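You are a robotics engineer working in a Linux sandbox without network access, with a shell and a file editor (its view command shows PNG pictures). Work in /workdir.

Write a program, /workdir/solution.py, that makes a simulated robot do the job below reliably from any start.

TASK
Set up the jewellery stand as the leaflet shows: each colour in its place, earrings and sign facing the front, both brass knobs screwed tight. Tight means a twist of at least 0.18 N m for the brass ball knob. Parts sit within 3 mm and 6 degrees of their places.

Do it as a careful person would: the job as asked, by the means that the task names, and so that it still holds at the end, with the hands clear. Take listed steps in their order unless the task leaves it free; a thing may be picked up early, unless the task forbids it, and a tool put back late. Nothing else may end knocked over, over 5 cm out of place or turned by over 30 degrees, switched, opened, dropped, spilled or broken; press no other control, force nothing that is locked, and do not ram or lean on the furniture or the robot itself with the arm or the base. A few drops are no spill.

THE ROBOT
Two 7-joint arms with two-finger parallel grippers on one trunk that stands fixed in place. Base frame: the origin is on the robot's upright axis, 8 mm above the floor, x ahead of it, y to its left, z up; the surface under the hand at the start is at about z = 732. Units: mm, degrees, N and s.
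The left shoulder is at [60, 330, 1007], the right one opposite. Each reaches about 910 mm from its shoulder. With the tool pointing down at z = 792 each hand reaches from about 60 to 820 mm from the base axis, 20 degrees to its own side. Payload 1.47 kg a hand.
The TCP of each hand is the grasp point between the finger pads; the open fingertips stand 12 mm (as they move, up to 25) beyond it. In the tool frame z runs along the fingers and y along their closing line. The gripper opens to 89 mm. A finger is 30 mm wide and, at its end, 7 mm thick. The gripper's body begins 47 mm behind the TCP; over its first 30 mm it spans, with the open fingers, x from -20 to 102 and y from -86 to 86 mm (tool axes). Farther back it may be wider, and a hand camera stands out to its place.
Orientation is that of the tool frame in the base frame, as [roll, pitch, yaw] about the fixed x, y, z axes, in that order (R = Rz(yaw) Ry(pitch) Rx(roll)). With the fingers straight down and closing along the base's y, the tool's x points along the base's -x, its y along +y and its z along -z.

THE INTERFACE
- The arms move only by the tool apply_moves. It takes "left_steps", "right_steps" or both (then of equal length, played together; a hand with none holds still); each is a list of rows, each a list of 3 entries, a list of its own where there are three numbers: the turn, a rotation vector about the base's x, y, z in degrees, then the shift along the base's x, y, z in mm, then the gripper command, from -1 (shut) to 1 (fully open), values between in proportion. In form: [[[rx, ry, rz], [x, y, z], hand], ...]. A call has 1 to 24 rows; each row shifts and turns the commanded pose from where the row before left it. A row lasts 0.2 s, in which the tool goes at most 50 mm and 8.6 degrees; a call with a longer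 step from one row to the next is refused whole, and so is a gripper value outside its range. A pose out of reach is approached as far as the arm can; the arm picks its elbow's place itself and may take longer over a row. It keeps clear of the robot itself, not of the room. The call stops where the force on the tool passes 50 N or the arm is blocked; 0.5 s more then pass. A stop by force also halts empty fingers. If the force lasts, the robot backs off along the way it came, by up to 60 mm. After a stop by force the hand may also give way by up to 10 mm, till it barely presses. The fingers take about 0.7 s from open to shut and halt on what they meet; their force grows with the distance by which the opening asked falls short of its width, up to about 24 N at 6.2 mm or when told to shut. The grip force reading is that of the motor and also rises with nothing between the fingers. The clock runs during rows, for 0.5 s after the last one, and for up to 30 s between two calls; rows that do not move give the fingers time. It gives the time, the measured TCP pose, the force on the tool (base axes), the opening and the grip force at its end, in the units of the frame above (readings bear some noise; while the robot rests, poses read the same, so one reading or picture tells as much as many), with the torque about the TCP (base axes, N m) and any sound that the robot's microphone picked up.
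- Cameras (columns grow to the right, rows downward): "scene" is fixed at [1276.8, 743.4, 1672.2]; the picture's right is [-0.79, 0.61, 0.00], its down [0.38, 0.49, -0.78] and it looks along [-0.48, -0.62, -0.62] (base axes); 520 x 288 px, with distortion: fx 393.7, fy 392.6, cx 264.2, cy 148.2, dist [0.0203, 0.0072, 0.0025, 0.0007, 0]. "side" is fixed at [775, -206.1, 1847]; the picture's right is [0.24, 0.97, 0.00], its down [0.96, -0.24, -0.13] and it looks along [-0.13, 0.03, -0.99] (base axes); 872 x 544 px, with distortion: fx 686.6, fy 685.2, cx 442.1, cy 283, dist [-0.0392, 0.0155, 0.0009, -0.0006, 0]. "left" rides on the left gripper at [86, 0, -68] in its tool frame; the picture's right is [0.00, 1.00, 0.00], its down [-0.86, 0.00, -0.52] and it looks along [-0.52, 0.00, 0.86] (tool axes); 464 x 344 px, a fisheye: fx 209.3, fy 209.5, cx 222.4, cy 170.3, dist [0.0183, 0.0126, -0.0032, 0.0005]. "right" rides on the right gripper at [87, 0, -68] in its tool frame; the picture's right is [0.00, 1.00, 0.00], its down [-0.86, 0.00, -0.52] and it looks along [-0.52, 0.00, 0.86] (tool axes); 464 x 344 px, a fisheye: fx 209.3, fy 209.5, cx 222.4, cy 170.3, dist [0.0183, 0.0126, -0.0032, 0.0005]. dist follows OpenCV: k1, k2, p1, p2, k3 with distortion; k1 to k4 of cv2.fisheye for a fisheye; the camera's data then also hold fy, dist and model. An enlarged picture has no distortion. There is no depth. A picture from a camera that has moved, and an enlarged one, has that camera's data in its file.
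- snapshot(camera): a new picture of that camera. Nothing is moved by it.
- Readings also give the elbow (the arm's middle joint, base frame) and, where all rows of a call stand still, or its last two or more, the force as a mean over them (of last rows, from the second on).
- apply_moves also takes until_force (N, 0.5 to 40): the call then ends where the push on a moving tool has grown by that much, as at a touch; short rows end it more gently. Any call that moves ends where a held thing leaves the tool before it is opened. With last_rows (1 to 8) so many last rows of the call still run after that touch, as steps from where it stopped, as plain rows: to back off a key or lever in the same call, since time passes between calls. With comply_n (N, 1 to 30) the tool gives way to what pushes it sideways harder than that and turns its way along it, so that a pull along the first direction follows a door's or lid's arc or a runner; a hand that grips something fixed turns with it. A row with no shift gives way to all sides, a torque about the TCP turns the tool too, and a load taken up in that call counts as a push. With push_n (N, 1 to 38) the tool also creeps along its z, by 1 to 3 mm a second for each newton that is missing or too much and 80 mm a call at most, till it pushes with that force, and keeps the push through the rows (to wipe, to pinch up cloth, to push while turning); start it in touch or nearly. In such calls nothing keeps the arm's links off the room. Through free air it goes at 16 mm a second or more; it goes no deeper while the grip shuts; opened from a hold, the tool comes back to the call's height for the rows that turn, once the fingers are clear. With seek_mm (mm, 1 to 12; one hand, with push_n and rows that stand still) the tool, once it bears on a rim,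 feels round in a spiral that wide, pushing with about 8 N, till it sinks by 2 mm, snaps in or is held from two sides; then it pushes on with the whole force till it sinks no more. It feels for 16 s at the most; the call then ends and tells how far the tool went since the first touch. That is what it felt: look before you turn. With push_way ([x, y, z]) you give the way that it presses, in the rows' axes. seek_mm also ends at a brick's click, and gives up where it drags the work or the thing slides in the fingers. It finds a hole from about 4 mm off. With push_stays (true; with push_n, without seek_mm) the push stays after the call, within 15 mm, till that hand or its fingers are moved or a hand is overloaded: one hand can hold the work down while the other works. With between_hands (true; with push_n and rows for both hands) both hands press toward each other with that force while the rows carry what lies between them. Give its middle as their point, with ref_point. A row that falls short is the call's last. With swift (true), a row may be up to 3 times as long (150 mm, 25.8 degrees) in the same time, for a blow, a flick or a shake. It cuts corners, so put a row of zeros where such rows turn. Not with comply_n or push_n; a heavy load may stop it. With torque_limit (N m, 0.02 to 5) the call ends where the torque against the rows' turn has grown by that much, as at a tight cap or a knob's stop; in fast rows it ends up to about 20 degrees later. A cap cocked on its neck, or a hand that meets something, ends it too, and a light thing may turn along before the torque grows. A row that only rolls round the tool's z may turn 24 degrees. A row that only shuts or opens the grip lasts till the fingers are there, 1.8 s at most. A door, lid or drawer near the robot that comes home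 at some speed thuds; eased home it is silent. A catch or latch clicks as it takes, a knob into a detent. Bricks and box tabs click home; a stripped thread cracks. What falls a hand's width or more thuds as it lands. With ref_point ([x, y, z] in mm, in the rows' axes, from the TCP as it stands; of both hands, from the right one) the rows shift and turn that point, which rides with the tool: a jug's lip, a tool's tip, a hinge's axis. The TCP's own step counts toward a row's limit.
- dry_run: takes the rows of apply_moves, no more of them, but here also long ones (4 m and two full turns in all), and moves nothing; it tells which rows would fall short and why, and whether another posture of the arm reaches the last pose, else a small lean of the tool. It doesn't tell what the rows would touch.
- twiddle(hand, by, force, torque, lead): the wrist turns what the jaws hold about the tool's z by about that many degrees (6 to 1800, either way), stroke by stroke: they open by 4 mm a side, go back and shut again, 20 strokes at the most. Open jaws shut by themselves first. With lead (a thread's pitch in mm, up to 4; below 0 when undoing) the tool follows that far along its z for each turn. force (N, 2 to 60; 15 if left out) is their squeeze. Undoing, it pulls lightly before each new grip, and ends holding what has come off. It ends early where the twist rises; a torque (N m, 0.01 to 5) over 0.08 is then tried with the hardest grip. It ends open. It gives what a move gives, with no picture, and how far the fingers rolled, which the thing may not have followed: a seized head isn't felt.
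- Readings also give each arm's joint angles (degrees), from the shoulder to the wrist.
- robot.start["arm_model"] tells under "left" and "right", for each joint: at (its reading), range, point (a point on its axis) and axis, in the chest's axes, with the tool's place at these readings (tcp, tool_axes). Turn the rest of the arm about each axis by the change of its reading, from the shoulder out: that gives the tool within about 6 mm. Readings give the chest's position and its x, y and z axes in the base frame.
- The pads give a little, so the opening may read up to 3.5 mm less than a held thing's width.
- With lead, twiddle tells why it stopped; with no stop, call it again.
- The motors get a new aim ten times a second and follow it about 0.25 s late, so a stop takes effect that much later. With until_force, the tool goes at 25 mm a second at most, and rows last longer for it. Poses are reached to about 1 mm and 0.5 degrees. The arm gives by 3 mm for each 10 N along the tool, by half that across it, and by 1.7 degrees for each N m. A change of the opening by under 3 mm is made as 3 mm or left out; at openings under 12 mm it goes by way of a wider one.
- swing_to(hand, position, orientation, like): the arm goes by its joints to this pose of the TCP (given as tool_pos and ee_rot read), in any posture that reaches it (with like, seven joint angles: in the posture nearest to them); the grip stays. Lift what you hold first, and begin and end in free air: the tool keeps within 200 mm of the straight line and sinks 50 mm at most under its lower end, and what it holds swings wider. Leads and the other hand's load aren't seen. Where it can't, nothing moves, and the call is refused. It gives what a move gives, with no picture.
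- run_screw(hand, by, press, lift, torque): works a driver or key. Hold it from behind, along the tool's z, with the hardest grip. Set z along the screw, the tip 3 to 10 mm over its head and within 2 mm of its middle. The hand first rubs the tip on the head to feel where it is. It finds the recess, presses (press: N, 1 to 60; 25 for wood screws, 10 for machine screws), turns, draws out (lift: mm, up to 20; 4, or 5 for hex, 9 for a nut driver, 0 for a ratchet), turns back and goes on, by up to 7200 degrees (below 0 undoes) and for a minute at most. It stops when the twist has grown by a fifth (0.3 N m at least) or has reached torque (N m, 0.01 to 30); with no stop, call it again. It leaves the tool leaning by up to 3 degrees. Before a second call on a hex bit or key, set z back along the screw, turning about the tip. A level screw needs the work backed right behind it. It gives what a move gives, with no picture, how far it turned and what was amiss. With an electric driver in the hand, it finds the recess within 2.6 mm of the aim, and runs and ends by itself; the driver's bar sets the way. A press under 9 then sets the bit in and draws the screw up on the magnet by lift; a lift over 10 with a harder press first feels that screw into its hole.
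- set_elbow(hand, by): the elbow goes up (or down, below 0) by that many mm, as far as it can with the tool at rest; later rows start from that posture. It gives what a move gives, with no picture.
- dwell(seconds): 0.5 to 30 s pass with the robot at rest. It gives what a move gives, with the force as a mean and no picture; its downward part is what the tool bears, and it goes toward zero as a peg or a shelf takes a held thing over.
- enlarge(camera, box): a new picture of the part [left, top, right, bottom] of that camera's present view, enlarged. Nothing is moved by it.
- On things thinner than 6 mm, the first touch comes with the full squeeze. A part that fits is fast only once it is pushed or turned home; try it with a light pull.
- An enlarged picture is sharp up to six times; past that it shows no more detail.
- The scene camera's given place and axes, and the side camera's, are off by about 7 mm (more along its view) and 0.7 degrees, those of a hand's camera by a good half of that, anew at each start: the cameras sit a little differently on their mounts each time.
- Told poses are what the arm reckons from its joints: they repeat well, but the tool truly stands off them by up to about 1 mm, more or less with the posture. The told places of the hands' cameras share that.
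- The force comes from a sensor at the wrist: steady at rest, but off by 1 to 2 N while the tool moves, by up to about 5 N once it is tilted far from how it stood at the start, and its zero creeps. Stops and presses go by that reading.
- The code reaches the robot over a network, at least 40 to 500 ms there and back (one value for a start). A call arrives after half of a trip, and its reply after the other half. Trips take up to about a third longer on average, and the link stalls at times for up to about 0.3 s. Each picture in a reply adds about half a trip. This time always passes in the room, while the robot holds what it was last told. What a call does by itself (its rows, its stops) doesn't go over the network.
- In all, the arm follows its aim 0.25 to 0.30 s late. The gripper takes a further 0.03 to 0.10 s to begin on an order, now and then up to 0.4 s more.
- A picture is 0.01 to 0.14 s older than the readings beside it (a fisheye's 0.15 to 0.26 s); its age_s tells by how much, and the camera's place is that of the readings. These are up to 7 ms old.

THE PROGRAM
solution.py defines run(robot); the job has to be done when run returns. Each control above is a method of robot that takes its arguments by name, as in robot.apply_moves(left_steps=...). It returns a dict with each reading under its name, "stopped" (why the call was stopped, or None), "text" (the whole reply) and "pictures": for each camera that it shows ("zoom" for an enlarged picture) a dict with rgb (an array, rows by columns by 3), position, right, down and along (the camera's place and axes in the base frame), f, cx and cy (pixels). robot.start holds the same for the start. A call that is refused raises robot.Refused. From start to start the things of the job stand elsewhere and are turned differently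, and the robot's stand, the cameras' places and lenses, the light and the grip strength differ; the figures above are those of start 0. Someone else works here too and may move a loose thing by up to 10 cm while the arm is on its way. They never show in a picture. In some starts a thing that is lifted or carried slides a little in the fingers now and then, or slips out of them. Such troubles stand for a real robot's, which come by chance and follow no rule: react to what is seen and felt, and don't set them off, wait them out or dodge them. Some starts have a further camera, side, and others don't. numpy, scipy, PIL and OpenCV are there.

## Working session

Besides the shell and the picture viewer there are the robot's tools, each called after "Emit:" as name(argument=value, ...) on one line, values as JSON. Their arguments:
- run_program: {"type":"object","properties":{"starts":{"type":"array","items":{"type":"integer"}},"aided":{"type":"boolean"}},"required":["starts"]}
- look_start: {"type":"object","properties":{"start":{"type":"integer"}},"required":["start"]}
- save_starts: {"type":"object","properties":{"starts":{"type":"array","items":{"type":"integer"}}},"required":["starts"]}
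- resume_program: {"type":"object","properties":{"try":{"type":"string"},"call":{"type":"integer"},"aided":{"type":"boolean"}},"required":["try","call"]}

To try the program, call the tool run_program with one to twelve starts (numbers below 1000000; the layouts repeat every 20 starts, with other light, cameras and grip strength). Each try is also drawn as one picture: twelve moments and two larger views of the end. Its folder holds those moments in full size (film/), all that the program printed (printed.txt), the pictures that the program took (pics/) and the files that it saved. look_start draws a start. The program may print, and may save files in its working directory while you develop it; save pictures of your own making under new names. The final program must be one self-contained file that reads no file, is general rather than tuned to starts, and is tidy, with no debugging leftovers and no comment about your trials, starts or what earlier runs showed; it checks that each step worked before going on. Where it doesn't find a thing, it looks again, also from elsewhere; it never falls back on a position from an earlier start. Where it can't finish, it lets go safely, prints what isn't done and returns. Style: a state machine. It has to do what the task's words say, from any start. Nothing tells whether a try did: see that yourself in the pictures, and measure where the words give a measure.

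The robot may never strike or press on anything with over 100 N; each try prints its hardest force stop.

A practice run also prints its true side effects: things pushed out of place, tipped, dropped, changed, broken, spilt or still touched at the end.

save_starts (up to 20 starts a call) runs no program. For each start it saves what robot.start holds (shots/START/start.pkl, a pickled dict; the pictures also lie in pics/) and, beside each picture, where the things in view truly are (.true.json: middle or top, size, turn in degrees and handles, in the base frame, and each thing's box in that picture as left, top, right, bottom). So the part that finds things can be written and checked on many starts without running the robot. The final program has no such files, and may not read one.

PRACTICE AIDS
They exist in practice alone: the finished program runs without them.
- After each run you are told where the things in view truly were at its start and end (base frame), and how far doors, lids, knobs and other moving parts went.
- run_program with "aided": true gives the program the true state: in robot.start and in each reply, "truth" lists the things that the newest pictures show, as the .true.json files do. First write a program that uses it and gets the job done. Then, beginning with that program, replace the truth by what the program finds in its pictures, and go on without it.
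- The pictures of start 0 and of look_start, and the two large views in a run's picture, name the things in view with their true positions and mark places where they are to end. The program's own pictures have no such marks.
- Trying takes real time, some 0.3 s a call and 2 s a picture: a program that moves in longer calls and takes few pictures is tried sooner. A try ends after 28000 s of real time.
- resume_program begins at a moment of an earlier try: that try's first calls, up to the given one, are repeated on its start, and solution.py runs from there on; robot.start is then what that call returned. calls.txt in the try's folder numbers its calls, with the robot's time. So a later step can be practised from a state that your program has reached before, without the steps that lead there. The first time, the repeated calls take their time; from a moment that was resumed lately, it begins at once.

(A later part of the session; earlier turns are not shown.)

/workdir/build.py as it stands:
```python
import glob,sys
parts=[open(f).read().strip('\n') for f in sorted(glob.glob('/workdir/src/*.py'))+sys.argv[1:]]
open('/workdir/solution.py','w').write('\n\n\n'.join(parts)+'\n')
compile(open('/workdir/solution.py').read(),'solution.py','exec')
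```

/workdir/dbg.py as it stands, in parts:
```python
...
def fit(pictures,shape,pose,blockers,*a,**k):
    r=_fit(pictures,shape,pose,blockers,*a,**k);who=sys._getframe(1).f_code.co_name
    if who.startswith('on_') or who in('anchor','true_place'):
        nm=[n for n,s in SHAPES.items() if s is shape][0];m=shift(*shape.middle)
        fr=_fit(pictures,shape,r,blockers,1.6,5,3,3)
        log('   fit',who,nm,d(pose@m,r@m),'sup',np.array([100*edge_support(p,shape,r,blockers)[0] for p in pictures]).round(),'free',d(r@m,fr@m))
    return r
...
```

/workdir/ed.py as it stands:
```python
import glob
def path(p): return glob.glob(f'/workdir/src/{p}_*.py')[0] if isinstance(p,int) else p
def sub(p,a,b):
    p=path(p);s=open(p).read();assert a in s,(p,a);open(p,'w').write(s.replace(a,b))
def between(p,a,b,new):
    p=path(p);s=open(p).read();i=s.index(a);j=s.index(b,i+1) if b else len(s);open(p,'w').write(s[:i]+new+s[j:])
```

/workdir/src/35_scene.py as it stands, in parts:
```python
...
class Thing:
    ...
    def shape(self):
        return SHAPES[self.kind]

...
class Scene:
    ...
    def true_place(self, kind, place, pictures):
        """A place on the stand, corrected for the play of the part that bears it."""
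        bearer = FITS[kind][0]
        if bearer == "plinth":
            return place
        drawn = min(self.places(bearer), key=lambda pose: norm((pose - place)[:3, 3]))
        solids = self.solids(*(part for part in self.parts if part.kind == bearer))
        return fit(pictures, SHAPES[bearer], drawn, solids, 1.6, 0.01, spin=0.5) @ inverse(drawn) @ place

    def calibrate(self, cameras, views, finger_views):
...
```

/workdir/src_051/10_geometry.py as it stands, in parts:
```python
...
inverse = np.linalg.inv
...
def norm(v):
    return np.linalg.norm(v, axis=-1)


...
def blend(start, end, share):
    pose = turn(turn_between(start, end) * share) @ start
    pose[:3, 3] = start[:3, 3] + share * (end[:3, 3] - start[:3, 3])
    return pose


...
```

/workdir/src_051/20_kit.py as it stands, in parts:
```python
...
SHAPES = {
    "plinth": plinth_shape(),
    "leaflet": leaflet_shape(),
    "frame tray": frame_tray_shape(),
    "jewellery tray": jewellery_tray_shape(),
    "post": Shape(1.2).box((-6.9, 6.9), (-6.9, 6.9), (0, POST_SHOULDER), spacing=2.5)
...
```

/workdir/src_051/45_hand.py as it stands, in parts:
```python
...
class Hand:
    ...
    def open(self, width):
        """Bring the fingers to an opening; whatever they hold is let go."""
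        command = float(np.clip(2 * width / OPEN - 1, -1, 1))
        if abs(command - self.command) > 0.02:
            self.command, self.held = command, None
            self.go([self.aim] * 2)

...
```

View /workdir/runs/051_start303/film.png

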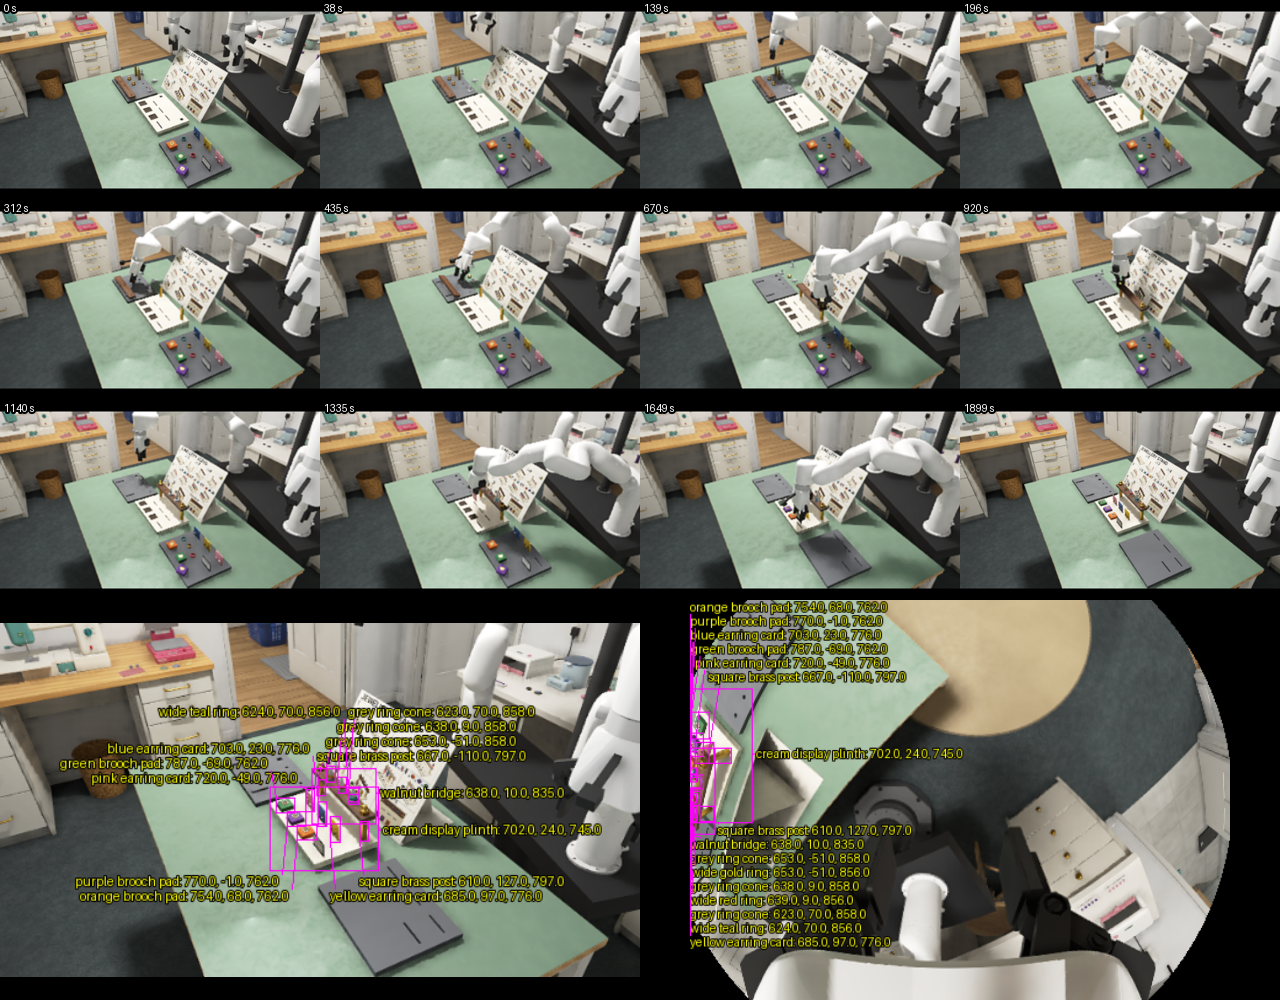

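```bash
cd /workdir; ls runs/051_start303 runs/051_start303/film; ls runs/051_start303/pics | tail -12; head -5 runs/051_start303/calls.txt; grep -n -i "force\b\|stopp" runs/051_start303/calls.txt | cut -c1-220 | head -20
```

```text
runs/051_start303:
calls.txt
film
film.png
pics
printed.txt
solution.py

runs/051_start303/film:
00_0s.png
01_38s.png
02_139s.png
03_196s.png
04_312s.png
05_435s.png
06_670s.png
07_920s.png
08_1140s.png
09_1335s.png
10_1649s.png
11_1899s.png
918_zoom.json
918_zoom.png
920_zoom.json
920_zoom.png
922_zoom.json
922_zoom.png
924_zoom.json
924_zoom.png
926_zoom.json
926_zoom.png
928_zoom.json
928_zoom.png
1 1.1 s apply_moves
2 4.7 s swing_to
3 6.3 s apply_moves
4 9.9 s swing_to
5 13.2 s apply_moves
```

```bash
cd /workdir && cat > fin.py <<'E'
import sys,glob,cv2,numpy as np,os
rows=[]
for run in sorted(glob.glob(f'runs/{sys.argv[1]}_*'),key=lambda r:int(r.split('start')[1])):
    fs=sorted(glob.glob(run+'/pics/*.png'),key=lambda f:int(os.path.basename(f).split('_')[0]))
    ims=[cv2.resize(cv2.imread(f),(330,330),interpolation=cv2.INTER_AREA) for f in (fs[-10],fs[-9],fs[-2],fs[-1])]
    e=cv2.imread(sorted(glob.glob(run+'/film/*.png'))[-1]);ims.append(cv2.resize(e,(int(330*e.shape[1]/e.shape[0]),330)))
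    r=np.hstack(ims)[:,:1900];r=np.pad(r,((0,0),(0,1900-r.shape[1]),(0,0)));cv2.putText(r,run.split('start')[1],(3,22),0,.8,(0,0,255),2);rows.append(r)
for i in range(0,len(rows),3): cv2.imwrite(f'v/fin{i//3}.png',np.vstack(rows[i:i+3]))
E
python3 fin.py 051; cat runs/051_start303/printed.txt; awk '{$1="";$2="";print}' runs/051_start303/calls.txt | sort | uniq -c
```

```text
bridge 1: the walnut bridge is taking many moves
knob 2: the gold knob is no longer where it was
knob 2: tightened with 0.29 N m
knob 1: tightened with 0.37 N m
The stand is set up.
    623   s apply_moves
      4   s dwell
    181   s enlarge
      4   s set_elbow
     31   s snapshot
     27   s swing_to
```

View /workdir/v/fin0.png

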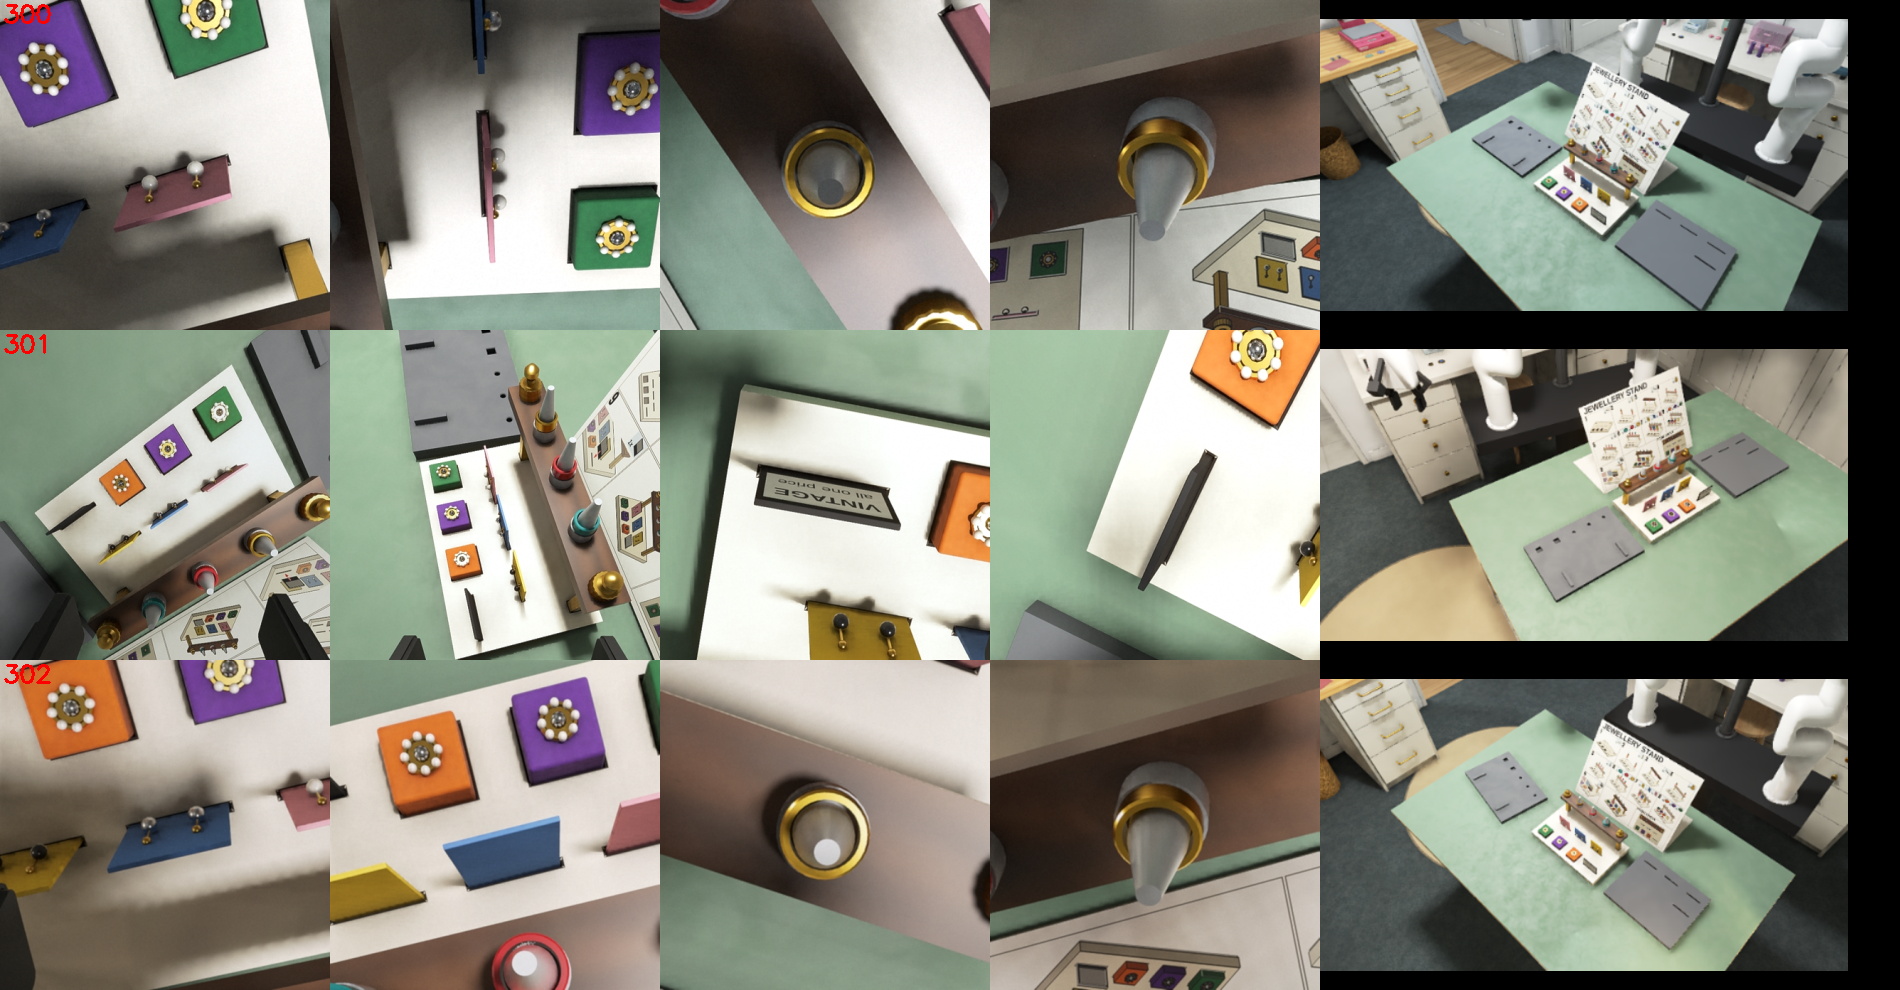

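View /workdir/v/fin1.png

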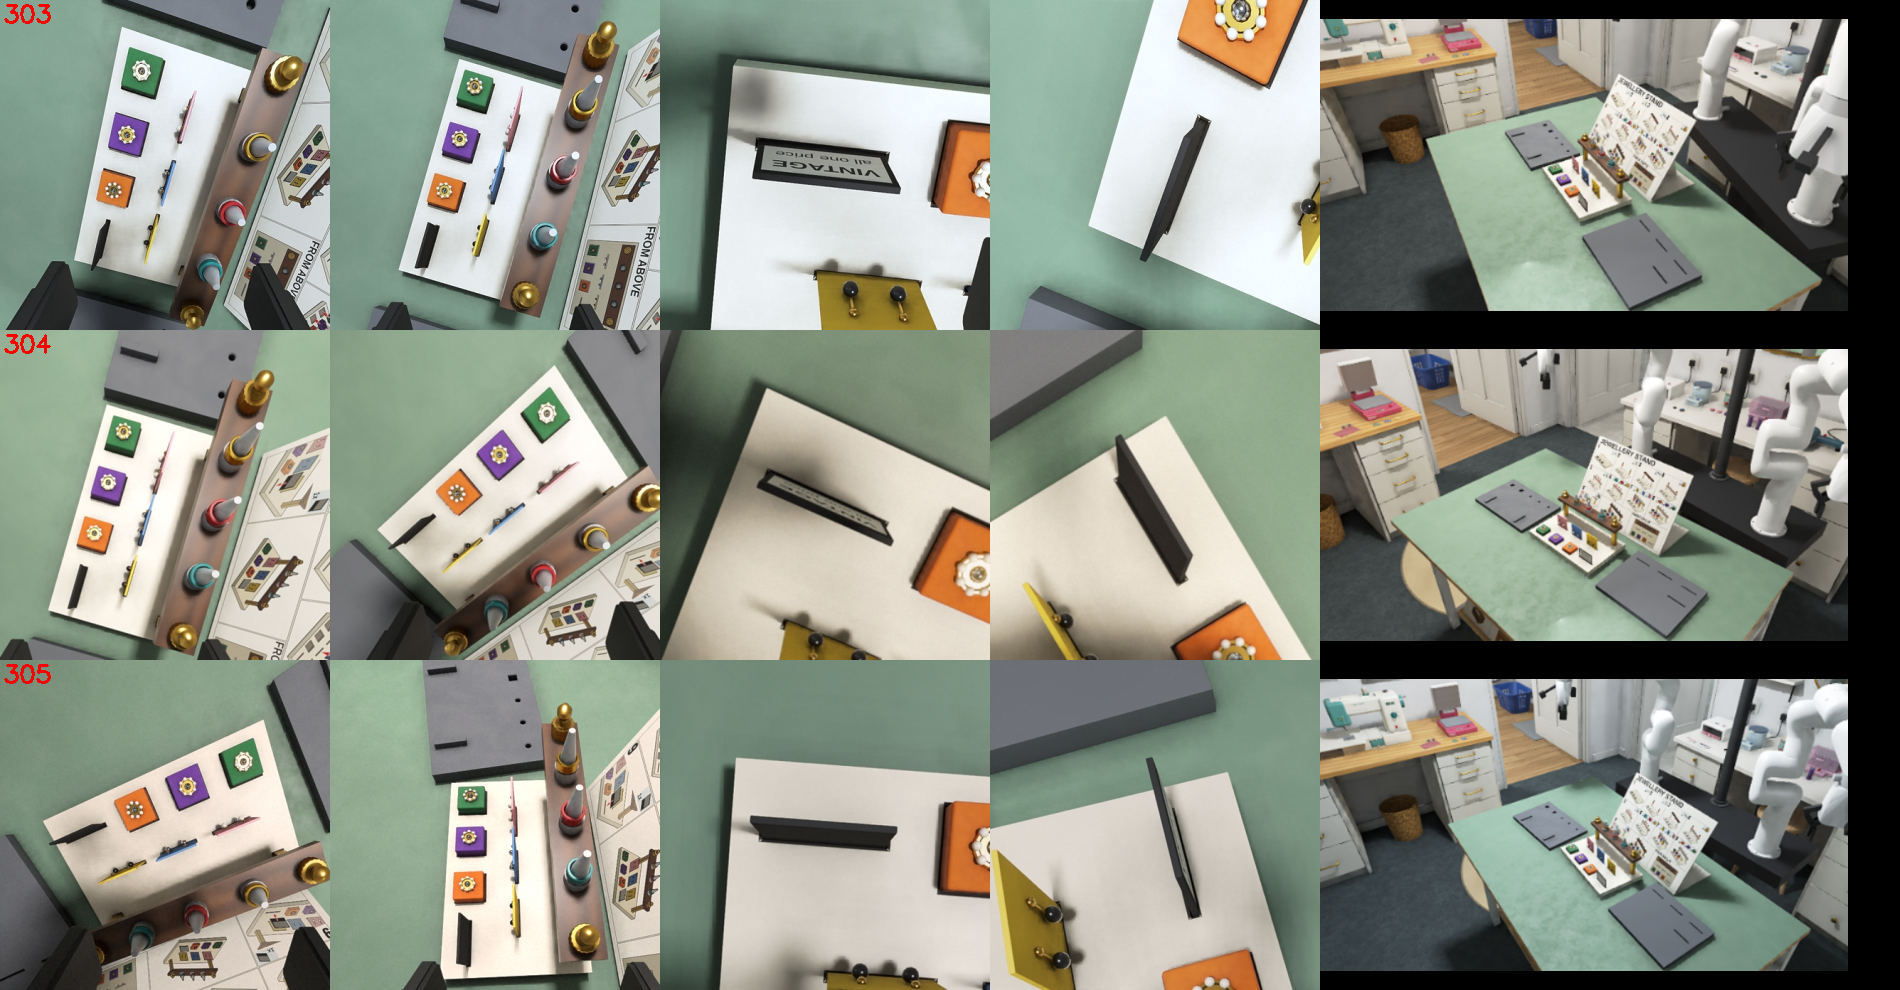

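```bash
cd /workdir && ls *.py | tr '\n' ' ' | cut -c1-900; cat > chk.py <<'E'
import numpy as np,sys
np.set_printoptions(precision=1,suppress=True,linewidth=200)
N=['post','post','bridge']+['cone','ring','card','pad']*3
P={'post':[(-66,-122),(-66,122)],'bridge':[(-66,0)],'cone':[(-66,y) for y in(-62,0,62)],'card':[(-4*0,y) for y in(-75,0,75)],'pad':[(60,y) for y in(-110,-40,30)]};P['ring']=P['cone']
for l in sys.stdin:
    if not l.strip(): continue
    v=[float(x) for x in l.split()];s,p,a=v[0],np.array(v[1:3]),v[3];q=np.reshape(v[4:],(-1,2))-p
    def offs(a):
        r=np.radians(a-90);loc=q@np.array([[np.cos(r),-np.sin(r)],[np.sin(r),np.cos(r)]])
        return np.array([min((x-np.array(c) for c in (P[n] if n in('post','bridge','cone') else [P[n][(i-3)//4]])),key=np.linalg.norm) for i,(n,x) in enumerate(zip(N,loc))])
    o=offs(a);d=np.linalg.norm(o,axis=1);cones=q[[3,7,11]]
    print(int(s),{n:round(float(max(x for m,x in zip(N,d) if m==n)),1) for n in P},'ring-cone',round(max(np.linalg.norm(cones-r,axis=1).min() for r in q[[4,8,12]]),1),'bridge',o[2])
E
python3 chk.py <<'E'
300 666 -87 88 605 37 596 -207 602 -85 604 -23 600 -147 664 -163 723 -199 601 -85 601 -85 667 -87 725 -129 600 -147 605 -24 669 -12 728 -60
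301 709 45 101 622 153 667 -87 644 33 633 94 656 -27 723 -28 788 -52 656 -28 645 33 710 46 776 17 644 33 633 94 696 120 763 86
302 735 -105 88 674 20 663 -224 668 -101 666 -162 666 -162 731 -180 790 -217 669 -101 669 -101 735 -104 793 -147 671 -39 671 -39 738 -29 796 -77
303 702 24 104 610 127 667 -110 638 10 653 -51 653 -51 720 -49 787 -69 638 9 639 9 703 23 770 -1 623 70 624 70 685 97 754 68
304 668 -72 96 590 43 614 -200 603 -78 598 -16 610 -139 675 -147 738 -176 604 -78 604 -78 668 -71 732 -106 610 -140 598 -17 661 3 724 -36
305 654 -15 82 605 114 573 -128 589 -7 589 -6 581 -69 644 -90 699 -133 581 -69 590 -6 654 -15 708 -63 597 55 597 55 664 59 718 6
E
python3 - <<'E'
import json,glob
print(open(glob.glob('/workdir/shots/0/pics/*scene*.true.json')[0]).read()[:1500])
E
```

```text
base0.py build.py dbg.py dev.py dims.py e1.py e2.py e3.py e4.py ed.py fin.py final_051.py m1.py m10.py m11.py m12.py m13.py m14.py m15.py m16.py m17.py m18.py m19.py m2.py m20.py m21.py m22.py m23.py m24.py m25.py m26.py m27.py m28.py m29.py m2b.py m3.py m30.py m31.py m32.py m33.py m34.py m35.py m36.py m37.py m38.py m39.py m4.py m40.py m41.py m42.py m43.py m44.py m45.py m46.py m47.py m48.py m49.py m5.py m50.py m51.py m52.py m53.py m54.py m55.py m56.py m57.py m58.py m59.py m6.py m60.py m61.py m62.py m63.py m64.py m7.py m8.py m9.py mo.py solution.py t1.py t2.py t3.py t4.py t5.py t6.py t7.py t8.py tools.py x.py xdrop.py xdrop2.py 
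300 {'post': 0.7, 'bridge': 2.0, 'cone': 2.2, 'card': 1.2, 'pad': 1.3, 'ring': 3.1} ring-cone 1.4 bridge [ 2.  -0.2]
301 {'post': 1.4, 'bridge': 0.6, 'cone': 1.0, 'card': 1.9, 'pad': 1.0, 'ring': 1.5} ring-cone 1.0 bridge [-0.1  0.6]
302 {'post': 1.9, 'bridge': 2.0, 'cone': 2.8, 'card': 1.4, 'pad': 1.1, 'ring': 2.8} ring-cone 0.0 bridge [-1.1  1.7]
303 {'post': 1.7, 'bridge': 2.0, 'cone': 1.8, 'card': 1.4, 'pad': 1.1, 'ring': 2.1} ring-cone 1.0 bridge [0.5 1.9]
304 {'post': 1.1, 'bridge': 1.1, 'cone': 2.5, 'card': 1.0, 'pad': 1.5, 'ring': 2.1} ring-cone 1.0 bridge [0.7 0.8]
305 {'post': 1.9, 'bridge': 1.2, 'cone': 2.0, 'card': 0.9, 'pad': 1.1, 'ring': 2.0} ring-cone 1.0 bridge [ 0.5 -1.1]
{"time_s": 0.0, "things": [{"name": "cream display plinth", "centre": [666.0, -87.0, 744.0], "size": [300.0, 190.0, 24.0], "yaw": 88.0, "tilt": 0, "foot_top_z": [732.0, 756.0], "box": [215, 135, 309, 206]}, {"name": "square brass post", "centre": [579.0, -564.0, 790.0], "size": [14.0, 14.0, 107.0], "yaw": 88.0, "tilt": 0, "foot_top_z": [737.0, 844.0], "box": [206, 82, 212, 104]}, {"name": "square brass post", "centre": [581.0, -504.0, 790.0], "size": [14.0, 14.0, 107.0], "yaw": 88.0, "tilt": 0, "foot_top_z": [737.0, 844.0], "box": [214, 88, 220, 109]}, {"name": "walnut bridge", "centre": [711.0, -453.0, 762.0], "size": [280.0, 42.0, 12.0], "yaw": 88.0, "tilt": 0, "foot_top_z": [756.0, 768.0], "box": [176, 104, 219, 142]}, {"name": "grey ring cone", "centre": [517.0, -538.0, 758.0], "size": [25.0, 25.0, 53.0], "yaw": -50.0, "tilt": 0, "foot_top_z": [732.0, 785.0], "box": [223, 92, 229, 103]}, {"name": "wide gold ring", "centre": [648.0, 195.0, 752.0], "size": [23.0, 22.0, 8.0], "yaw": 88.0, "tilt": 0, "foot_top_z": [748.0, 756.0], "box": [316, 207, 324, 214]}, {"name": "pink earring card",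 "centre": [590.0, 333.0, 769.0], "size": [50.0, 9.0, 64.0], "yaw": 88.0, "tilt": 1, "foot_top_z": [736.0, 801.0], "box": [362, 213, 378, 235]}, {"name": "green brooch pad", "centre": [724.0, 241.0, 759.0], "size": [40.0, 40.0, 23.0], "yaw": 88.0, "tilt": 0, "foot_top_z": [748.0, 771.0], "box": [303, 222, 322, 240]}, {"name": "grey ring cone", "centre": [653.0, -263.0, 758.0], "size": [25.0, 
```

View /workdir/start0/pics/000_side.png

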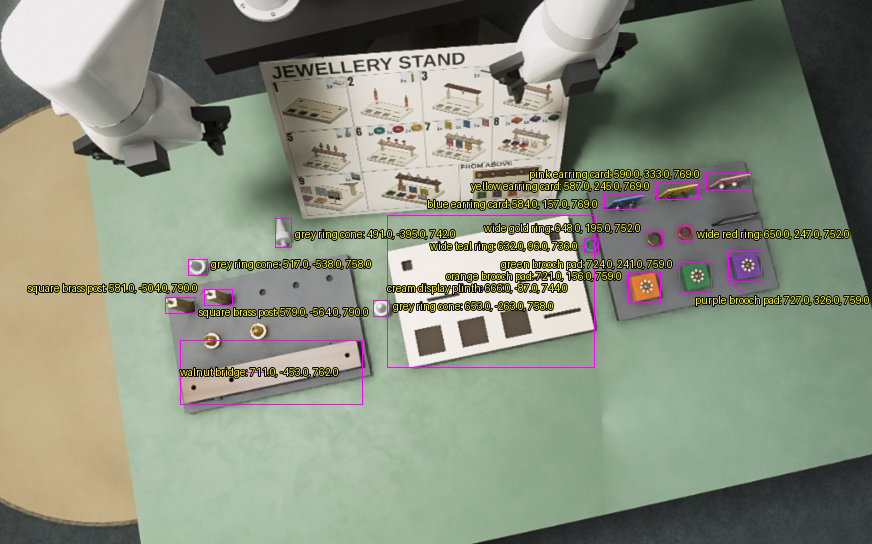

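```bash
cd /workdir && cat > m65.py <<'E'
import re,glob,numpy as np,sys
np.set_printoptions(precision=1,suppress=True,linewidth=220)
for f in sorted(sum((glob.glob(f'runs/{r}*/log.txt') for r in sys.argv[1:]),[])):
    o={}
    for l in open(f):
        m=re.match(r'\d+ verify_(bridge|cone|ring|knob)(\d) True \[(.*?)\]',l)
        if m: o[m[1]+m[2]]=np.array(m[3].split(),float)[:2]
    print(f[5:17],' '.join(k[0]+str(v) for k,v in sorted(o.items())),'max %.1f'%max([np.linalg.norm(v) for v in o.values()]+[0]))
E
python3 m65.py 047 048 050; grep -n "def bridge_shape" -A12 src/20_kit.py; grep -n "def ring_shape" -A12 src/20_kit.py;  grep -n "def plinth_shape" -A16 src/20_kit.py; grep -B8 -A1 "verify_\(bridge\|cone0\|ring0\)" runs/050_start95/log.txt | cut -c1-180
```

```text
047_start78/ b[ 0.1 -0.3] c[-0.3  1.3] c[0.1 1.1] c[-0.1  0.9] k[-0.5  0. ] k[ 1.4 -1.8] r[-0.1  1.1] r[0.6 0.3] r[0.2 1. ] max 2.3
047_start82/ b[1.1 0.3] c[0.1 0. ] c[-0.1 -0.6] c[-1.  -0.2] k[-0.3  0.4] k[-0.8 -2.2] r[ 0.5 -0.6] r[-0.5 -0.8] r[-0.4 -0.9] max 2.3
047_start83/ b[0.3 0.7] c[1.  0.3] c[0.7 0.6] c[0.3 0.4] k[-0.2 -0.1] k[-0.2  0.1] r[1.7 0.3] r[1.4 0.4] r[ 1.6 -0.2] max 1.7
047_start85/ b[ 0.6 -0.3] c[ 0.3 -1. ] c[ 0.7 -0.2] c[ 0.6 -0.5] k[0.7 0.1] k[ 0.6 -1.4] r[-0.  -1.2] r[ 1.3 -0.7] r[ 0.7 -0.4] max 1.5
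047_start86/ b[ 0.5 -0.4] c[-0.   0.9] c[ 0.1 -0.2] c[-0.2  0.3] k[0.2 0.3] k[-0.1 -1.9] r[0.3 1.2] r[0.4 0.3] r[0.3 1.2] max 1.9
047_start94/  max 0.0
048_start87/ b[0.5 0.5] c[ 1.  -0.7] c[ 0.1 -0.5] c[ 0. -0.] k[0.6 0.3] k[ 0.7 -1.9] r[ 0.2 -1. ] r[-0.  -0.6] r[-0.1  0.4] max 2.0
048_start88/ b[-0.1 -0.1] c[ 1.3 -0.8] c[ 0.6 -0.2] c[ 1.2 -0.7] k[ 0.5 -0.8] k[ 0.9 -0.4] r[1.3 0.2] r[-0.3 -0.2] r[ 2.2 -0.6] max 2.3
048_start89/ b[ 0.5 -0.1] c[ 0.2 -0.3] c[ 1.1 -0.6] c[1.3 0.1] k[-0.   0.4] k[ 0.8 -0.8] r[-1.1  0. ] r[ 1.1 -0.3] r[1.3 0.3] max 1.3
048_start90/ b[0.7 0.3] c[-0.5  0.2] c[-0.1  0.2] c[-0.2  0.3] k[-0.5 -0.2] k[ 0.8 -1.9] r[-0.4 -0.1] r[ 0.1 -0.1] r[ 0.3 -0.1] max 2.1
048_start91/ b[-0.9  0.8] c[1.6 1.2] c[-0.   0.9] c[-1.   0.4] k[0.  1.2] k[-0.1 -0.4] r[0.1 2.1] max 2.1
048_start94/ b[ 0.4 -0.5] c[0.7 0.5] c[0.5 0.2] c[0.7 0.5] k[ 0.3 -0.4] k[0.8 0.3] r[0.4 1.2] r[0.9 0.4] r[1.1 0.8] max 1.4
050_start92/ b[0.1 0.4] c[0.1 0.4] c[-0.3  1.3] c[0.3 1.4] k[0.1 0.5] k[ 0.7 -0.1] r[-0.2  1.3] r[-0.8  0.9] r[0.7 1.9] max 2.0
050_start93/ b[-0.  -0.1] c[1.3 1.2] c[1.  1.4] c[0.6 1.2] k[ 0.5 -0.1] k[0.5 0.6] r[1.4 0.6] r[0.8 0.3] r[0.8 0.9] max 1.8
050_start95/ b[ 0.4 -0.2] c[-0.4  1.5] c[-1.   0.1] c[0.9 1.2] k[ 0.5 -0.1] k[0.  0.6] r[0.  1.5] r[-1.  1.] r[0.  1.3] max 1.6
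050_start97/ b[0.5 0.2] c[-0.5  0.3] c[-0.7 -0.3] c[-0.3  0.4] k[ 0.5 -0.5] k[ 0.2 -0.9] r[-0.5 -0.6] r[-1.4 -0.7] r[ 0.1 -0.3] max 1.6
050_start98/ b[1.  0.1] c[0.2 1.5] c[0.7 0.3] c[1.  0.3] k[ 0.4 -0.1] k[ 0.5 -1.3] r[-0.6  1.6] r[0.7 0.1] r[ 0.8 -0.1] max 1.7
050_start99/ b[ 0.3 -0.3] c[ 0.1 -0.2] c[-0.4 -1.3] c[-0.6 -1.2] k[0.6 0.8] k[-0.  -1.5] r[ 0.  -0.3] r[-0.5 -0.8] r[-0.8 -1. ] max 1.5
90:def bridge_shape():
91-    shape = Shape(1.2).box((-21, 21), (-140, 140), (0, BRIDGE_THICKNESS), spacing=3.0)
92-    for radius, ys in ((3.85, POST_YS), (4.2, CONE_YS)):
93-        for y in ys:
94-            shape.rim(radius, BRIDGE_THICKNESS, y=y)
95-    return shape
96-
97-
98-def knob_shape():
99-    shape = Shape(1.5).lathe((12.65, 0.4), (12.65, 11), (12, 12), rims=(0, 1, 2)).lathe((9, 12), (5, 14), rims=(0,))
100-    return shape.lathe((5, 14), (5, 17), rims=()).lathe((5, 17), (8, 20), (8, 24), (4.5, 27.2), (1, 29.5), rims=(1, 2))
101-
102-
103:def ring_shape():
104-    shape, outer, inner = Shape(1.5), circle(11.65, 0, 16), circle(9.35, 0, 16)
105-    for i in range(16):
106-        wall = np.array([outer[i - 1], outer[i], inner[i - 1], inner[i]])
107-        shape.piece(np.vstack([wall, wall + 7.6 * Z]))
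108-    shape.rounds.append(((11.65, 0.5), (11.65, 7.5)))
109-    return shape.rim(11.65, 0.55).rim(11.65, 7.6).rim(9.15, 0).rim(9.15, 8.45)
110-
111-
112-def plate_shape(thickness, width, height):
113-    """An upright plate. Its short edges weigh more, since only they show where it ends when it is seen edge-on."""
114-    shape = Shape(2.0).box((-thickness / 2, thickness / 2), (-width / 2, width / 2), (0, height))
115-    for y, z in itertools.product((-width / 2, width / 2), (0, height)):
72:def plinth_shape():
73-    shape = Shape(2.5).box((-95, 95), (-150, 150), (0, PLINTH_TOP), edges=False)
74-    shape.oblong(0, 0, PLINTH_TOP, 190, 300, 5.0).oblong(FRONT_X, SIGN_Y, PLINTH_TOP, 6.1, 61.1)
75-    for x, ys, size in ((POST_X, POST_YS, (16.5, 16.5)), (SLOT_X, SLOT_YS, (5.5, 53)), (FRONT_X, POCKET_YS, (43, 43))):
76-        for y in ys:
77-            shape.oblong(x, y, PLINTH_TOP, *size)
78-    return shape
79-
80-
81-def leaflet_shape():
82-    """The leaning sheet, with its origin in the middle of its lower edge, and the prop behind it."""
83-    rounding = 2 * unit([way for way in itertools.product((-1, 0, 1), repeat=3) if any(way)])
84-    sheet = np.vstack([rounding + [-2, y, z] for y in (-208, 208) for z in (2, 298)])
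85-    shape = Shape(8.0).piece(apply(turn(-30 * Y), sheet))
86-    shape.loop(apply(turn(-30 * Y), [[0, -210, 3], [0, 210, 3], [0, 210, 300], [0, -210, 300]]))
87-    return shape.piece([[x, y, z] for x, z in ((-6, 0), (-200, 0), (-200, 5), (-135, 215)) for y in (-205, 205)])
88-
164 pull_bridge0 0s
169 locate_bridge0 walnut bridge [ 771.8 -278.9  764.6] tilt 1 [10.7  1.2  0.3] 3s
169 plan_bridge0 right cost 2.2 GRASP goal lean 1/0 tilt 0 58 58 0s
176 grasp_bridge0 42.1 21.1 [ 0.2  0.1 -1.4] 0s
   regrip False [-0.1 -0.4  0.2 -0.1  0.  -0.1] sup 0.77
   press [  0.8   0.3 -24.3] [-0.1 -0.4  5.3]
181 seat_bridge0 RELEASE [ 1.1 -0.1 -0.1  0.3 -0.4 -0.3] [-0.1 -0.4  5.3] 0s
   fit find_in walnut bridge 0.80 [ 0.4 -0.1 -0.6 -0.  -0.2 -0.3]
184 verify_bridge0 True [ 0.4 -0.2 -0.6] [-0.1 -0.2 -0.3] lean 3.3 [('pink', 1), ('blue', 1), ('yell', 1)] 0s
189 locate_knob1 gold knob [ 729.4 -478.6  756.3] tilt 0 [-0.4  0.   0. ] 3s
--
525 locate_cone0 grey cone [ 708.3 -404.7  775.5] tilt 0 [-0.7  0.3 -8.7] 4s
525 plan_cone0 right cost 3.6 GRASP goal lean 17/17 tilt 0 41 41 2s
532 grasp_cone0 25.0 21.2 [-0.2  0.3 -0.7] 0s
   regrip False [ 0.2 -0.4 -0.2 -0.2  0.1  0.5] sup 0.67
   fit true_place bridge [-0.4  1.3  0.  -0.  -0.  -0.6] sup [89. 61.] free [ 0.   0.   0.1 -0.1 -0.2  0. ]
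   press [  0.8   0.4 -12. ] [-0.6 -1.4  6.6]
537 seat_cone0 RELEASE [ 0.6  0.5 -0.4  0.1 -0.2  0.2] [-0.6 -1.4  6.6] 0s
   fit find_in grey cone 0.84 [ 0.5  0.1 -0.3 -0.1 -0.1 -0. ]
540 verify_cone0 True [-0.4  1.5 -0.3] [-0.1 -0.  14.4] lean -0.6 [('pink', 1), ('blue', 1), ('yell', 1)] 0s
548 locate_ring0 gold ring [646.  336.8 761.6] tilt 0 [ 0.9  0.4 -2. ] 2s
548 plan_ring0 left cost 0.5 GRASP goal lean 0/0 tilt 0 39 39 1s
555 grasp_ring0 23.0 20.7 [0.3 0.7 0.4] 0s
   regrip False [ 0.5 -0.   0.2 -0.2 -0.  -0. ] sup 0.89
   fit true_place cone [-0.7  1.6  0.  -0.   0.  -0. ] sup [76. 59.] free [ 0.4 -0.3  1.   0.1  0.4  0. ]
   press [  1.1  -0.2 -35.1] [0.3 0.5 5.5]
560 seat_ring0 RELEASE [ 1.1  0.1  0.7 -0.2 -0.  -0.1] [0.3 0.5 5.5] 0s
   fit find_in gold ring 0.87 [ 0.7 -0.1  0.2 -0.4 -1.   0. ]
563 verify_ring0 True [0.  1.5 0.2] [ -0.1  -1.1 -45. ] lean -0.3 [('pink', 1), ('blue', 1), ('yell', 1)] 0s
571 locate_ring1 red ring [618.5 394.6 761.6] tilt 0 [0.5 0.5 0. ] 2s
```

```bash
cd /workdir && cat > /tmp/e.py <<'E'
from ed import *
sub(35,'''        """A place on the stand, corrected for the play of the part that bears it."""''','''        """A place on the stand, corrected for the play of the part that bears it. A ring's own play makes up for some."""''')
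sub(35,'''        return fit(pictures, SHAPES[bearer], drawn, solids, 1.6, 0.01, spin=0.5) @ inverse(drawn) @ place
''','''        found = fit(pictures, SHAPES[bearer], drawn, solids, 1.6, 0.01, spin=0.5) @ inverse(drawn) @ place
        return blend(found, place, 0.4) if kind == "ring" else found
''')
sub(35,"A place on the stand, corrected for the play of the part that bears it. A ring's own play makes up for some.","A place on the stand, corrected for the play of the part that bears it; a ring's own play offsets some.")
E
PYTHONPATH=. python3 /tmp/e.py; awk 'length>120{print FILENAME": "FNR": "length}' src/*.py; echo "STOP=lambda job,name:job.step.kind=='knob' and not job.step.keep_off" > x.py; python3 build.py dbg.py x.py
```

```text
(no output)
```

Emit:
run_program(starts=[303], aided=true)

```text
start 303: the program ran to its end; ended at 557 s after 254 calls; force stops 0; side effects: none; picture: runs/052_start303/film.png
truly, at the start (base frame, mm): cream display plinth middle [702.0, 24.0, 745.0], turned 104.0 degrees; square brass post middle [772.0, -417.0, 791.0], turned 104.0 degrees; square brass post middle [758.0, -359.0, 791.0], turned 104.0 degrees; walnut bridge middle [870.0, -274.0, 763.0], turned 104.0 degrees; grey ring cone middle [660.0, -327.0, 743.0], turned -65.0 degrees; wide gold ring middle [633.0, 319.0, 753.0], turned 102.0 degrees; pink earring card middle [543.0, 438.0, 770.0], turned 102.0 degrees; green brooch pad middle [695.0, 381.0, 760.0], turned 102.0 degrees; grey ring cone middle [725.0, -444.0, 759.0], turned 143.0 degrees; wide red ring middle [636.0, 379.0, 753.0], turned 154.0 degrees; blue earring card middle [580.0, 266.0, 770.0], turned 102.0 degrees; purple brooch pad middle [709.0, 449.0, 760.0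], turned -137.0 degrees; grey ring cone middle [717.0, -193.0, 766.0], turned 104.0 degrees; wide teal ring middle [644.0, 268.0, 753.0], turned 102.0 degrees; yellow earring card middle [561.0, 352.0, 770.0], turned 102.0 degrees; orange brooch pad middle [713.0, 298.0, 760.0], turned 102.0 degrees
truly, at the end (base frame, mm): cream display plinth middle [702.0, 24.0, 745.0], turned 104.0 degrees; square brass post middle [610.0, 127.0, 797.0], turned 104.0 degrees; square brass post middle [667.0, -110.0, 797.0], turned 104.0 degrees; walnut bridge middle [639.0, 9.0, 835.0], turned 104.0 degrees; grey ring cone middle [660.0, -327.0, 743.0], turned -65.0 degrees; wide gold ring middle [633.0, 319.0, 753.0], turned 102.0 degrees; pink earring card middle [543.0, 438.0, 770.0], turned 102.0 degrees; green brooch pad middle [695.0, 381.0, 760.0], turned 102.0 degrees; grey ring cone middle [725.0, -444.0, 759.0], turned 143.0 degrees; wide red ring middle [636.0, 379.0, 753.0], turned 154.0 degrees; blue earring card middle [580.0, 266.0, 770.0], turned 102.0 degrees; purple brooch pad middle [709.0, 449.0, 760.0], turned -137.0 degrees; grey ring cone middle [631.0, -529.0, 759.0], turned 73.0 degrees; wide teal ring middle [644.0, 268.0, 753.0], turned 102.0 degrees; yellow earring card middle [561.0, 352.0, 770.0], turned 102.0 degrees; orange brooch pad middle [713.0, 298.0, 760.0], turned 102.0 degrees
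bridge 1: the walnut bridge is taking many moves
tilts co106 ca1 ca1 ca1
real 544 s, cpu 116 s, 369 MB
```

```bash
cd /workdir && cut -c1-230 runs/052_start303/log.txt | sed -n '/bridge/,$p'
```

```text
96 locate_bridge0 walnut bridge [ 869.8 -274.2  763. ] tilt 0 [-0.4 -0.4  0. ] 1s
96 plan_bridge0 2s
100 locate_knobX gold knob [ 824.9 -372.7  763.6] tilt 0 [ 0.6 -1.  -0.9] 3s
100 plan_knobX right cost 1.9 GRASP [ 755.5 -497.8  733. ] lean 17/17 tilt 0 41 41 1s
110 grasp_knobX 24.9 27.6 [ 0.  -0.1 -0.4] 0s
   regrip False [ 0.1 -0.2 -0.2 -0.4 -0.  -0.2] sup 0.88
114 set_down_knobX 0s
121 locate_knobX gold knob [ 755.1 -498.3  747.6] tilt 0 [-0.4 -0.5 -0.4] 2s
128 locate_knobX gold knob [ 806.8 -300.1  763.6] tilt 0 [ 0.3 -1.7 -0.9] 3s
128 plan_knobX right cost 2.1 GRASP [ 680.6 -392.5  733. ] lean 17/17 tilt 0 41 41 1s
135 grasp_knobX 25.6 28.0 [-0.4 -0.2 -0.5] 0s
   regrip False [ 0.6  0.3  0.2  0.2 -0.  -0.1] sup 0.83
139 set_down_knobX 0s
149 locate_knobX gold knob [ 680.8 -392.5  747.6] tilt 0 [ 0.3  0.1 -0.4] 3s
153 locate_coneX grey cone [ 717.3 -193.   766.8] tilt 0 [0.6 0.  0. ] 1s
153 plan_coneX right cost 0.0 GRASP [ 631.1 -528.   733. ] lean 0/0 tilt 0 41 41 1s
163 grasp_coneX 24.9 27.6 [-0.1  0.2 -0.3] 0s
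   regrip False [ 0.3  0.1 -0.  -0.2 -0.  -0. ] sup 0.63
167 set_down_coneX 0s
174 locate_coneX grey cone [ 630.9 -528.1  759.3] tilt 0 [-0.3 -0.1 -0.5] 2s
181 locate_bridge0 walnut bridge [ 869.8 -274.2  763. ] tilt 0 [0. 0. 0.] 2s
181 plan_bridge0 right cost 5.3 DRAG [ 770.8 -298.6  749.6] lean 28/28 tilt 0 60 60 1s
   press [ 0.5 -0.3 -1.8] [-1.1  0.3  4.5]
189 drag_bridge0 0s
201 locate_bridge0 walnut bridge [ 839.3 -280.6  762.2] tilt 20 [70.5 18.5  6.9] 6s
201 plan_bridge0 right cost 5.9 DRAG [ 718.9 -310.   756.5] lean 20/20 tilt 20 60 60 2s
   press [-0.1 -0.1 -9.3] [-1.5 -0.3  4.3]
209 drag_bridge0 0s
218 locate_bridge0 walnut bridge [ 830.7 -282.4  759.3] tilt 10 [112.8  27.9  -3.2] 5s
218 plan_bridge0 right cost 3.5 PULL [ 732.5 -306.1  752.9] lean 28/28 tilt 10 60 60 2s
226 pull_bridge0 0s
235 locate_bridge0 walnut bridge [ 779.3 -294.9  755.6] tilt 2 [46.7 11.1 -3.3] 5s
235 plan_bridge0 SETBACK the walnut bridge is taking many moves
235 recover_bridge0 0s
239 locate_bridge0 walnut bridge [ 779.6 -294.8  755.5] tilt 1 [ 0.3  0.1 -0.1] 2s
239 plan_bridge0 right cost 5.9 GRASP goal lean 17/17 tilt 0 58 58 0s
246 grasp_bridge0 42.0 28.1 [ 0.   0.  -0.9] 0s
   regrip False [ 0.   0.2  0.1 -0.1 -0.  -0.1] sup 0.73
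   press [  0.5   0.4 -22.4] [-0.7 -0.3  4.6]
251 seat_bridge0 RELEASE [ 0.5  0.2  1.1 -0.3  0.2 -0. ] [-0.7 -0.3  4.6] 0s
   fit find_in walnut bridge 0.79 [0.3 0.1 0.7 0.1 0.2 0. ]
254 verify_bridge0 True [ 0.3 -0.   0.7] [0.1 0.1 0. ] lean 2.4 [('pink', 1), ('blue', 1), ('yell', 1)] 0s
```

```bash
cd /workdir && python3 - <<'E'
for r in('051','052'):
    L=[l.split() for l in open(f'runs/{r}_start303/calls.txt')];t=[0]+[float(l[1]) for l in L]
    print(r,' '.join(f"{l[0]}{l[3][0]}:{t[i+1]-t[i]:.1f}" for i,l in enumerate(L) if 180<i<256));print()
E
cat > solution.py <<'E'
def run(robot):
    print(robot.start.get("stopped"), robot.start["right_tool_pos"], robot.start["right_force"])
E
```

```text
051 182s:1.2 183a:5.4 184e:0.1 185a:3.6 186a:2.9 187e:0.1 188a:2.9 189a:2.2 190a:5.4 191a:2.8 192a:2.2 193a:5.1 194a:1.2 195s:1.3 196a:4.9 197a:1.2 198e:0.1 199a:3.2 200e:0.1 201a:4.3 202e:0.1 203a:3.5 204e:0.0 205a:6.2 206a:2.8 207s:1.0 208e:0.0 209a:3.1 210a:5.4 211a:3.6 212a:2.2 213a:3.2 214a:1.4 215e:0.1 216a:3.6 217e:0.1 218a:13.3 219e:0.0 220a:3.1 221e:0.1 222a:3.9 223a:2.9 224s:0.9 225e:0.1 226a:3.0 227a:5.0 228a:2.2 229a:2.8 230a:1.2 231e:0.1 232a:3.6 233e:0.1 234a:5.2 235e:0.1 236a:3.2 237e:0.1 238a:3.5 239a:4.5 240e:0.1 241a:2.9 242a:1.4 243a:1.7 244a:1.8 245a:4.8 246e:0.0 247s:0.2 248a:2.1 249a:4.0 250a:1.7 251a:2.2 252e:0.0 253a:4.9 254a:1.5 255e:0.0 256a:4.7

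052 182a:2.9 183a:2.8 184e:0.1 185a:2.9 186a:2.2 187a:5.4 188a:2.9 189a:2.2 190a:3.1 191a:1.2 192e:0.1 193a:5.0 194a:1.0 195s:1.2 196a:4.4 197e:0.0 198a:4.0 199e:0.0 200a:3.4 201e:0.1 202a:5.3 203a:2.8 204e:0.1 205a:2.9 206a:2.2 207a:5.4 208a:4.6 209a:2.2 210a:2.9 211a:1.4 212e:0.1 213a:4.4 214e:0.0 215a:4.4 216e:0.1 217a:3.0 218e:0.0 219a:5.0 220a:3.7 221s:0.9 222e:0.1 223a:3.0 224a:5.4 225a:2.8 226a:2.3 227a:3.1 228a:1.4 229e:0.1 230a:4.3 231e:0.1 232a:3.7 233e:0.1 234a:3.1 235e:0.1 236a:4.5 237e:0.1 238a:3.2 239e:0.1 240a:2.8 241a:3.4 242e:0.1 243a:3.0 244a:1.4 245a:1.7 246a:1.8 247a:4.5 248e:0.1 249s:0.1 250a:2.2 251a:4.0 252a:1.6 253a:2.3 254e:0.0
```

Emit:
resume_program(try="051_start303", call=240)

```text
start 303: the program ran to its end; ended at 551 s after 0 calls; force stops 0; side effects: none; picture: runs/053_start303/film.png
truly, at the start (base frame, mm): cream display plinth middle [702.0, 24.0, 745.0], turned 104.0 degrees; square brass post middle [772.0, -417.0, 791.0], turned 104.0 degrees; square brass post middle [758.0, -359.0, 791.0], turned 104.0 degrees; walnut bridge middle [870.0, -274.0, 763.0], turned 104.0 degrees; grey ring cone middle [660.0, -327.0, 743.0], turned -65.0 degrees; wide gold ring middle [633.0, 319.0, 753.0], turned 102.0 degrees; pink earring card middle [543.0, 438.0, 770.0], turned 102.0 degrees; green brooch pad middle [695.0, 381.0, 760.0], turned 102.0 degrees; grey ring cone middle [725.0, -444.0, 759.0], turned 143.0 degrees; wide red ring middle [636.0, 379.0, 753.0], turned 154.0 degrees; blue earring card middle [580.0, 266.0, 770.0], turned 102.0 degrees; purple brooch pad middle [709.0, 449.0, 760.0], turned -137.0 degrees; grey ring cone middle [717.0, -193.0, 766.0], turned 104.0 degrees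; wide teal ring middle [644.0, 268.0, 753.0], turned 102.0 degrees; yellow earring card middle [561.0, 352.0, 770.0], turned 102.0 degrees; orange brooch pad middle [713.0, 298.0, 760.0], turned 102.0 degrees
truly, at the end (base frame, mm): cream display plinth middle [702.0, 24.0, 745.0], turned 104.0 degrees; square brass post middle [610.0, 127.0, 797.0], turned 104.0 degrees; square brass post middle [667.0, -110.0, 797.0], turned 104.0 degrees; walnut bridge middle [761.0, -303.0, 755.0], turned 104.0 degrees; grey ring cone middle [660.0, -327.0, 743.0], turned -65.0 degrees; wide gold ring middle [633.0, 319.0, 753.0], turned 102.0 degrees; pink earring card middle [543.0, 438.0, 770.0], turned 102.0 degrees; green brooch pad middle [695.0, 381.0, 760.0], turned 102.0 degrees; grey ring cone middle [725.0, -444.0, 759.0], turned 143.0 degrees; wide red ring middle [636.0, 379.0, 753.0], turned 154.0 degrees; blue earring card middle [580.0, 266.0, 770.0], turned 102.0 degrees; purple brooch pad middle [709.0, 449.0, 760.0], turned -137.0 degrees; grey ring cone middle [632.0, -529.0, 759.0], turned 74.0 degrees; wide teal ring middle [644.0, 268.0, 753.0], turned 102.0 degrees; yellow earring card middle [561.0, 352.0, 770.0], turned 102.0 degrees; orange brooch pad middle [713.0, 298.0, 760.0], turned 102.0 degrees
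None [758.6, -296.2, 818.6] [0.0, -0.1, 0.1]
```

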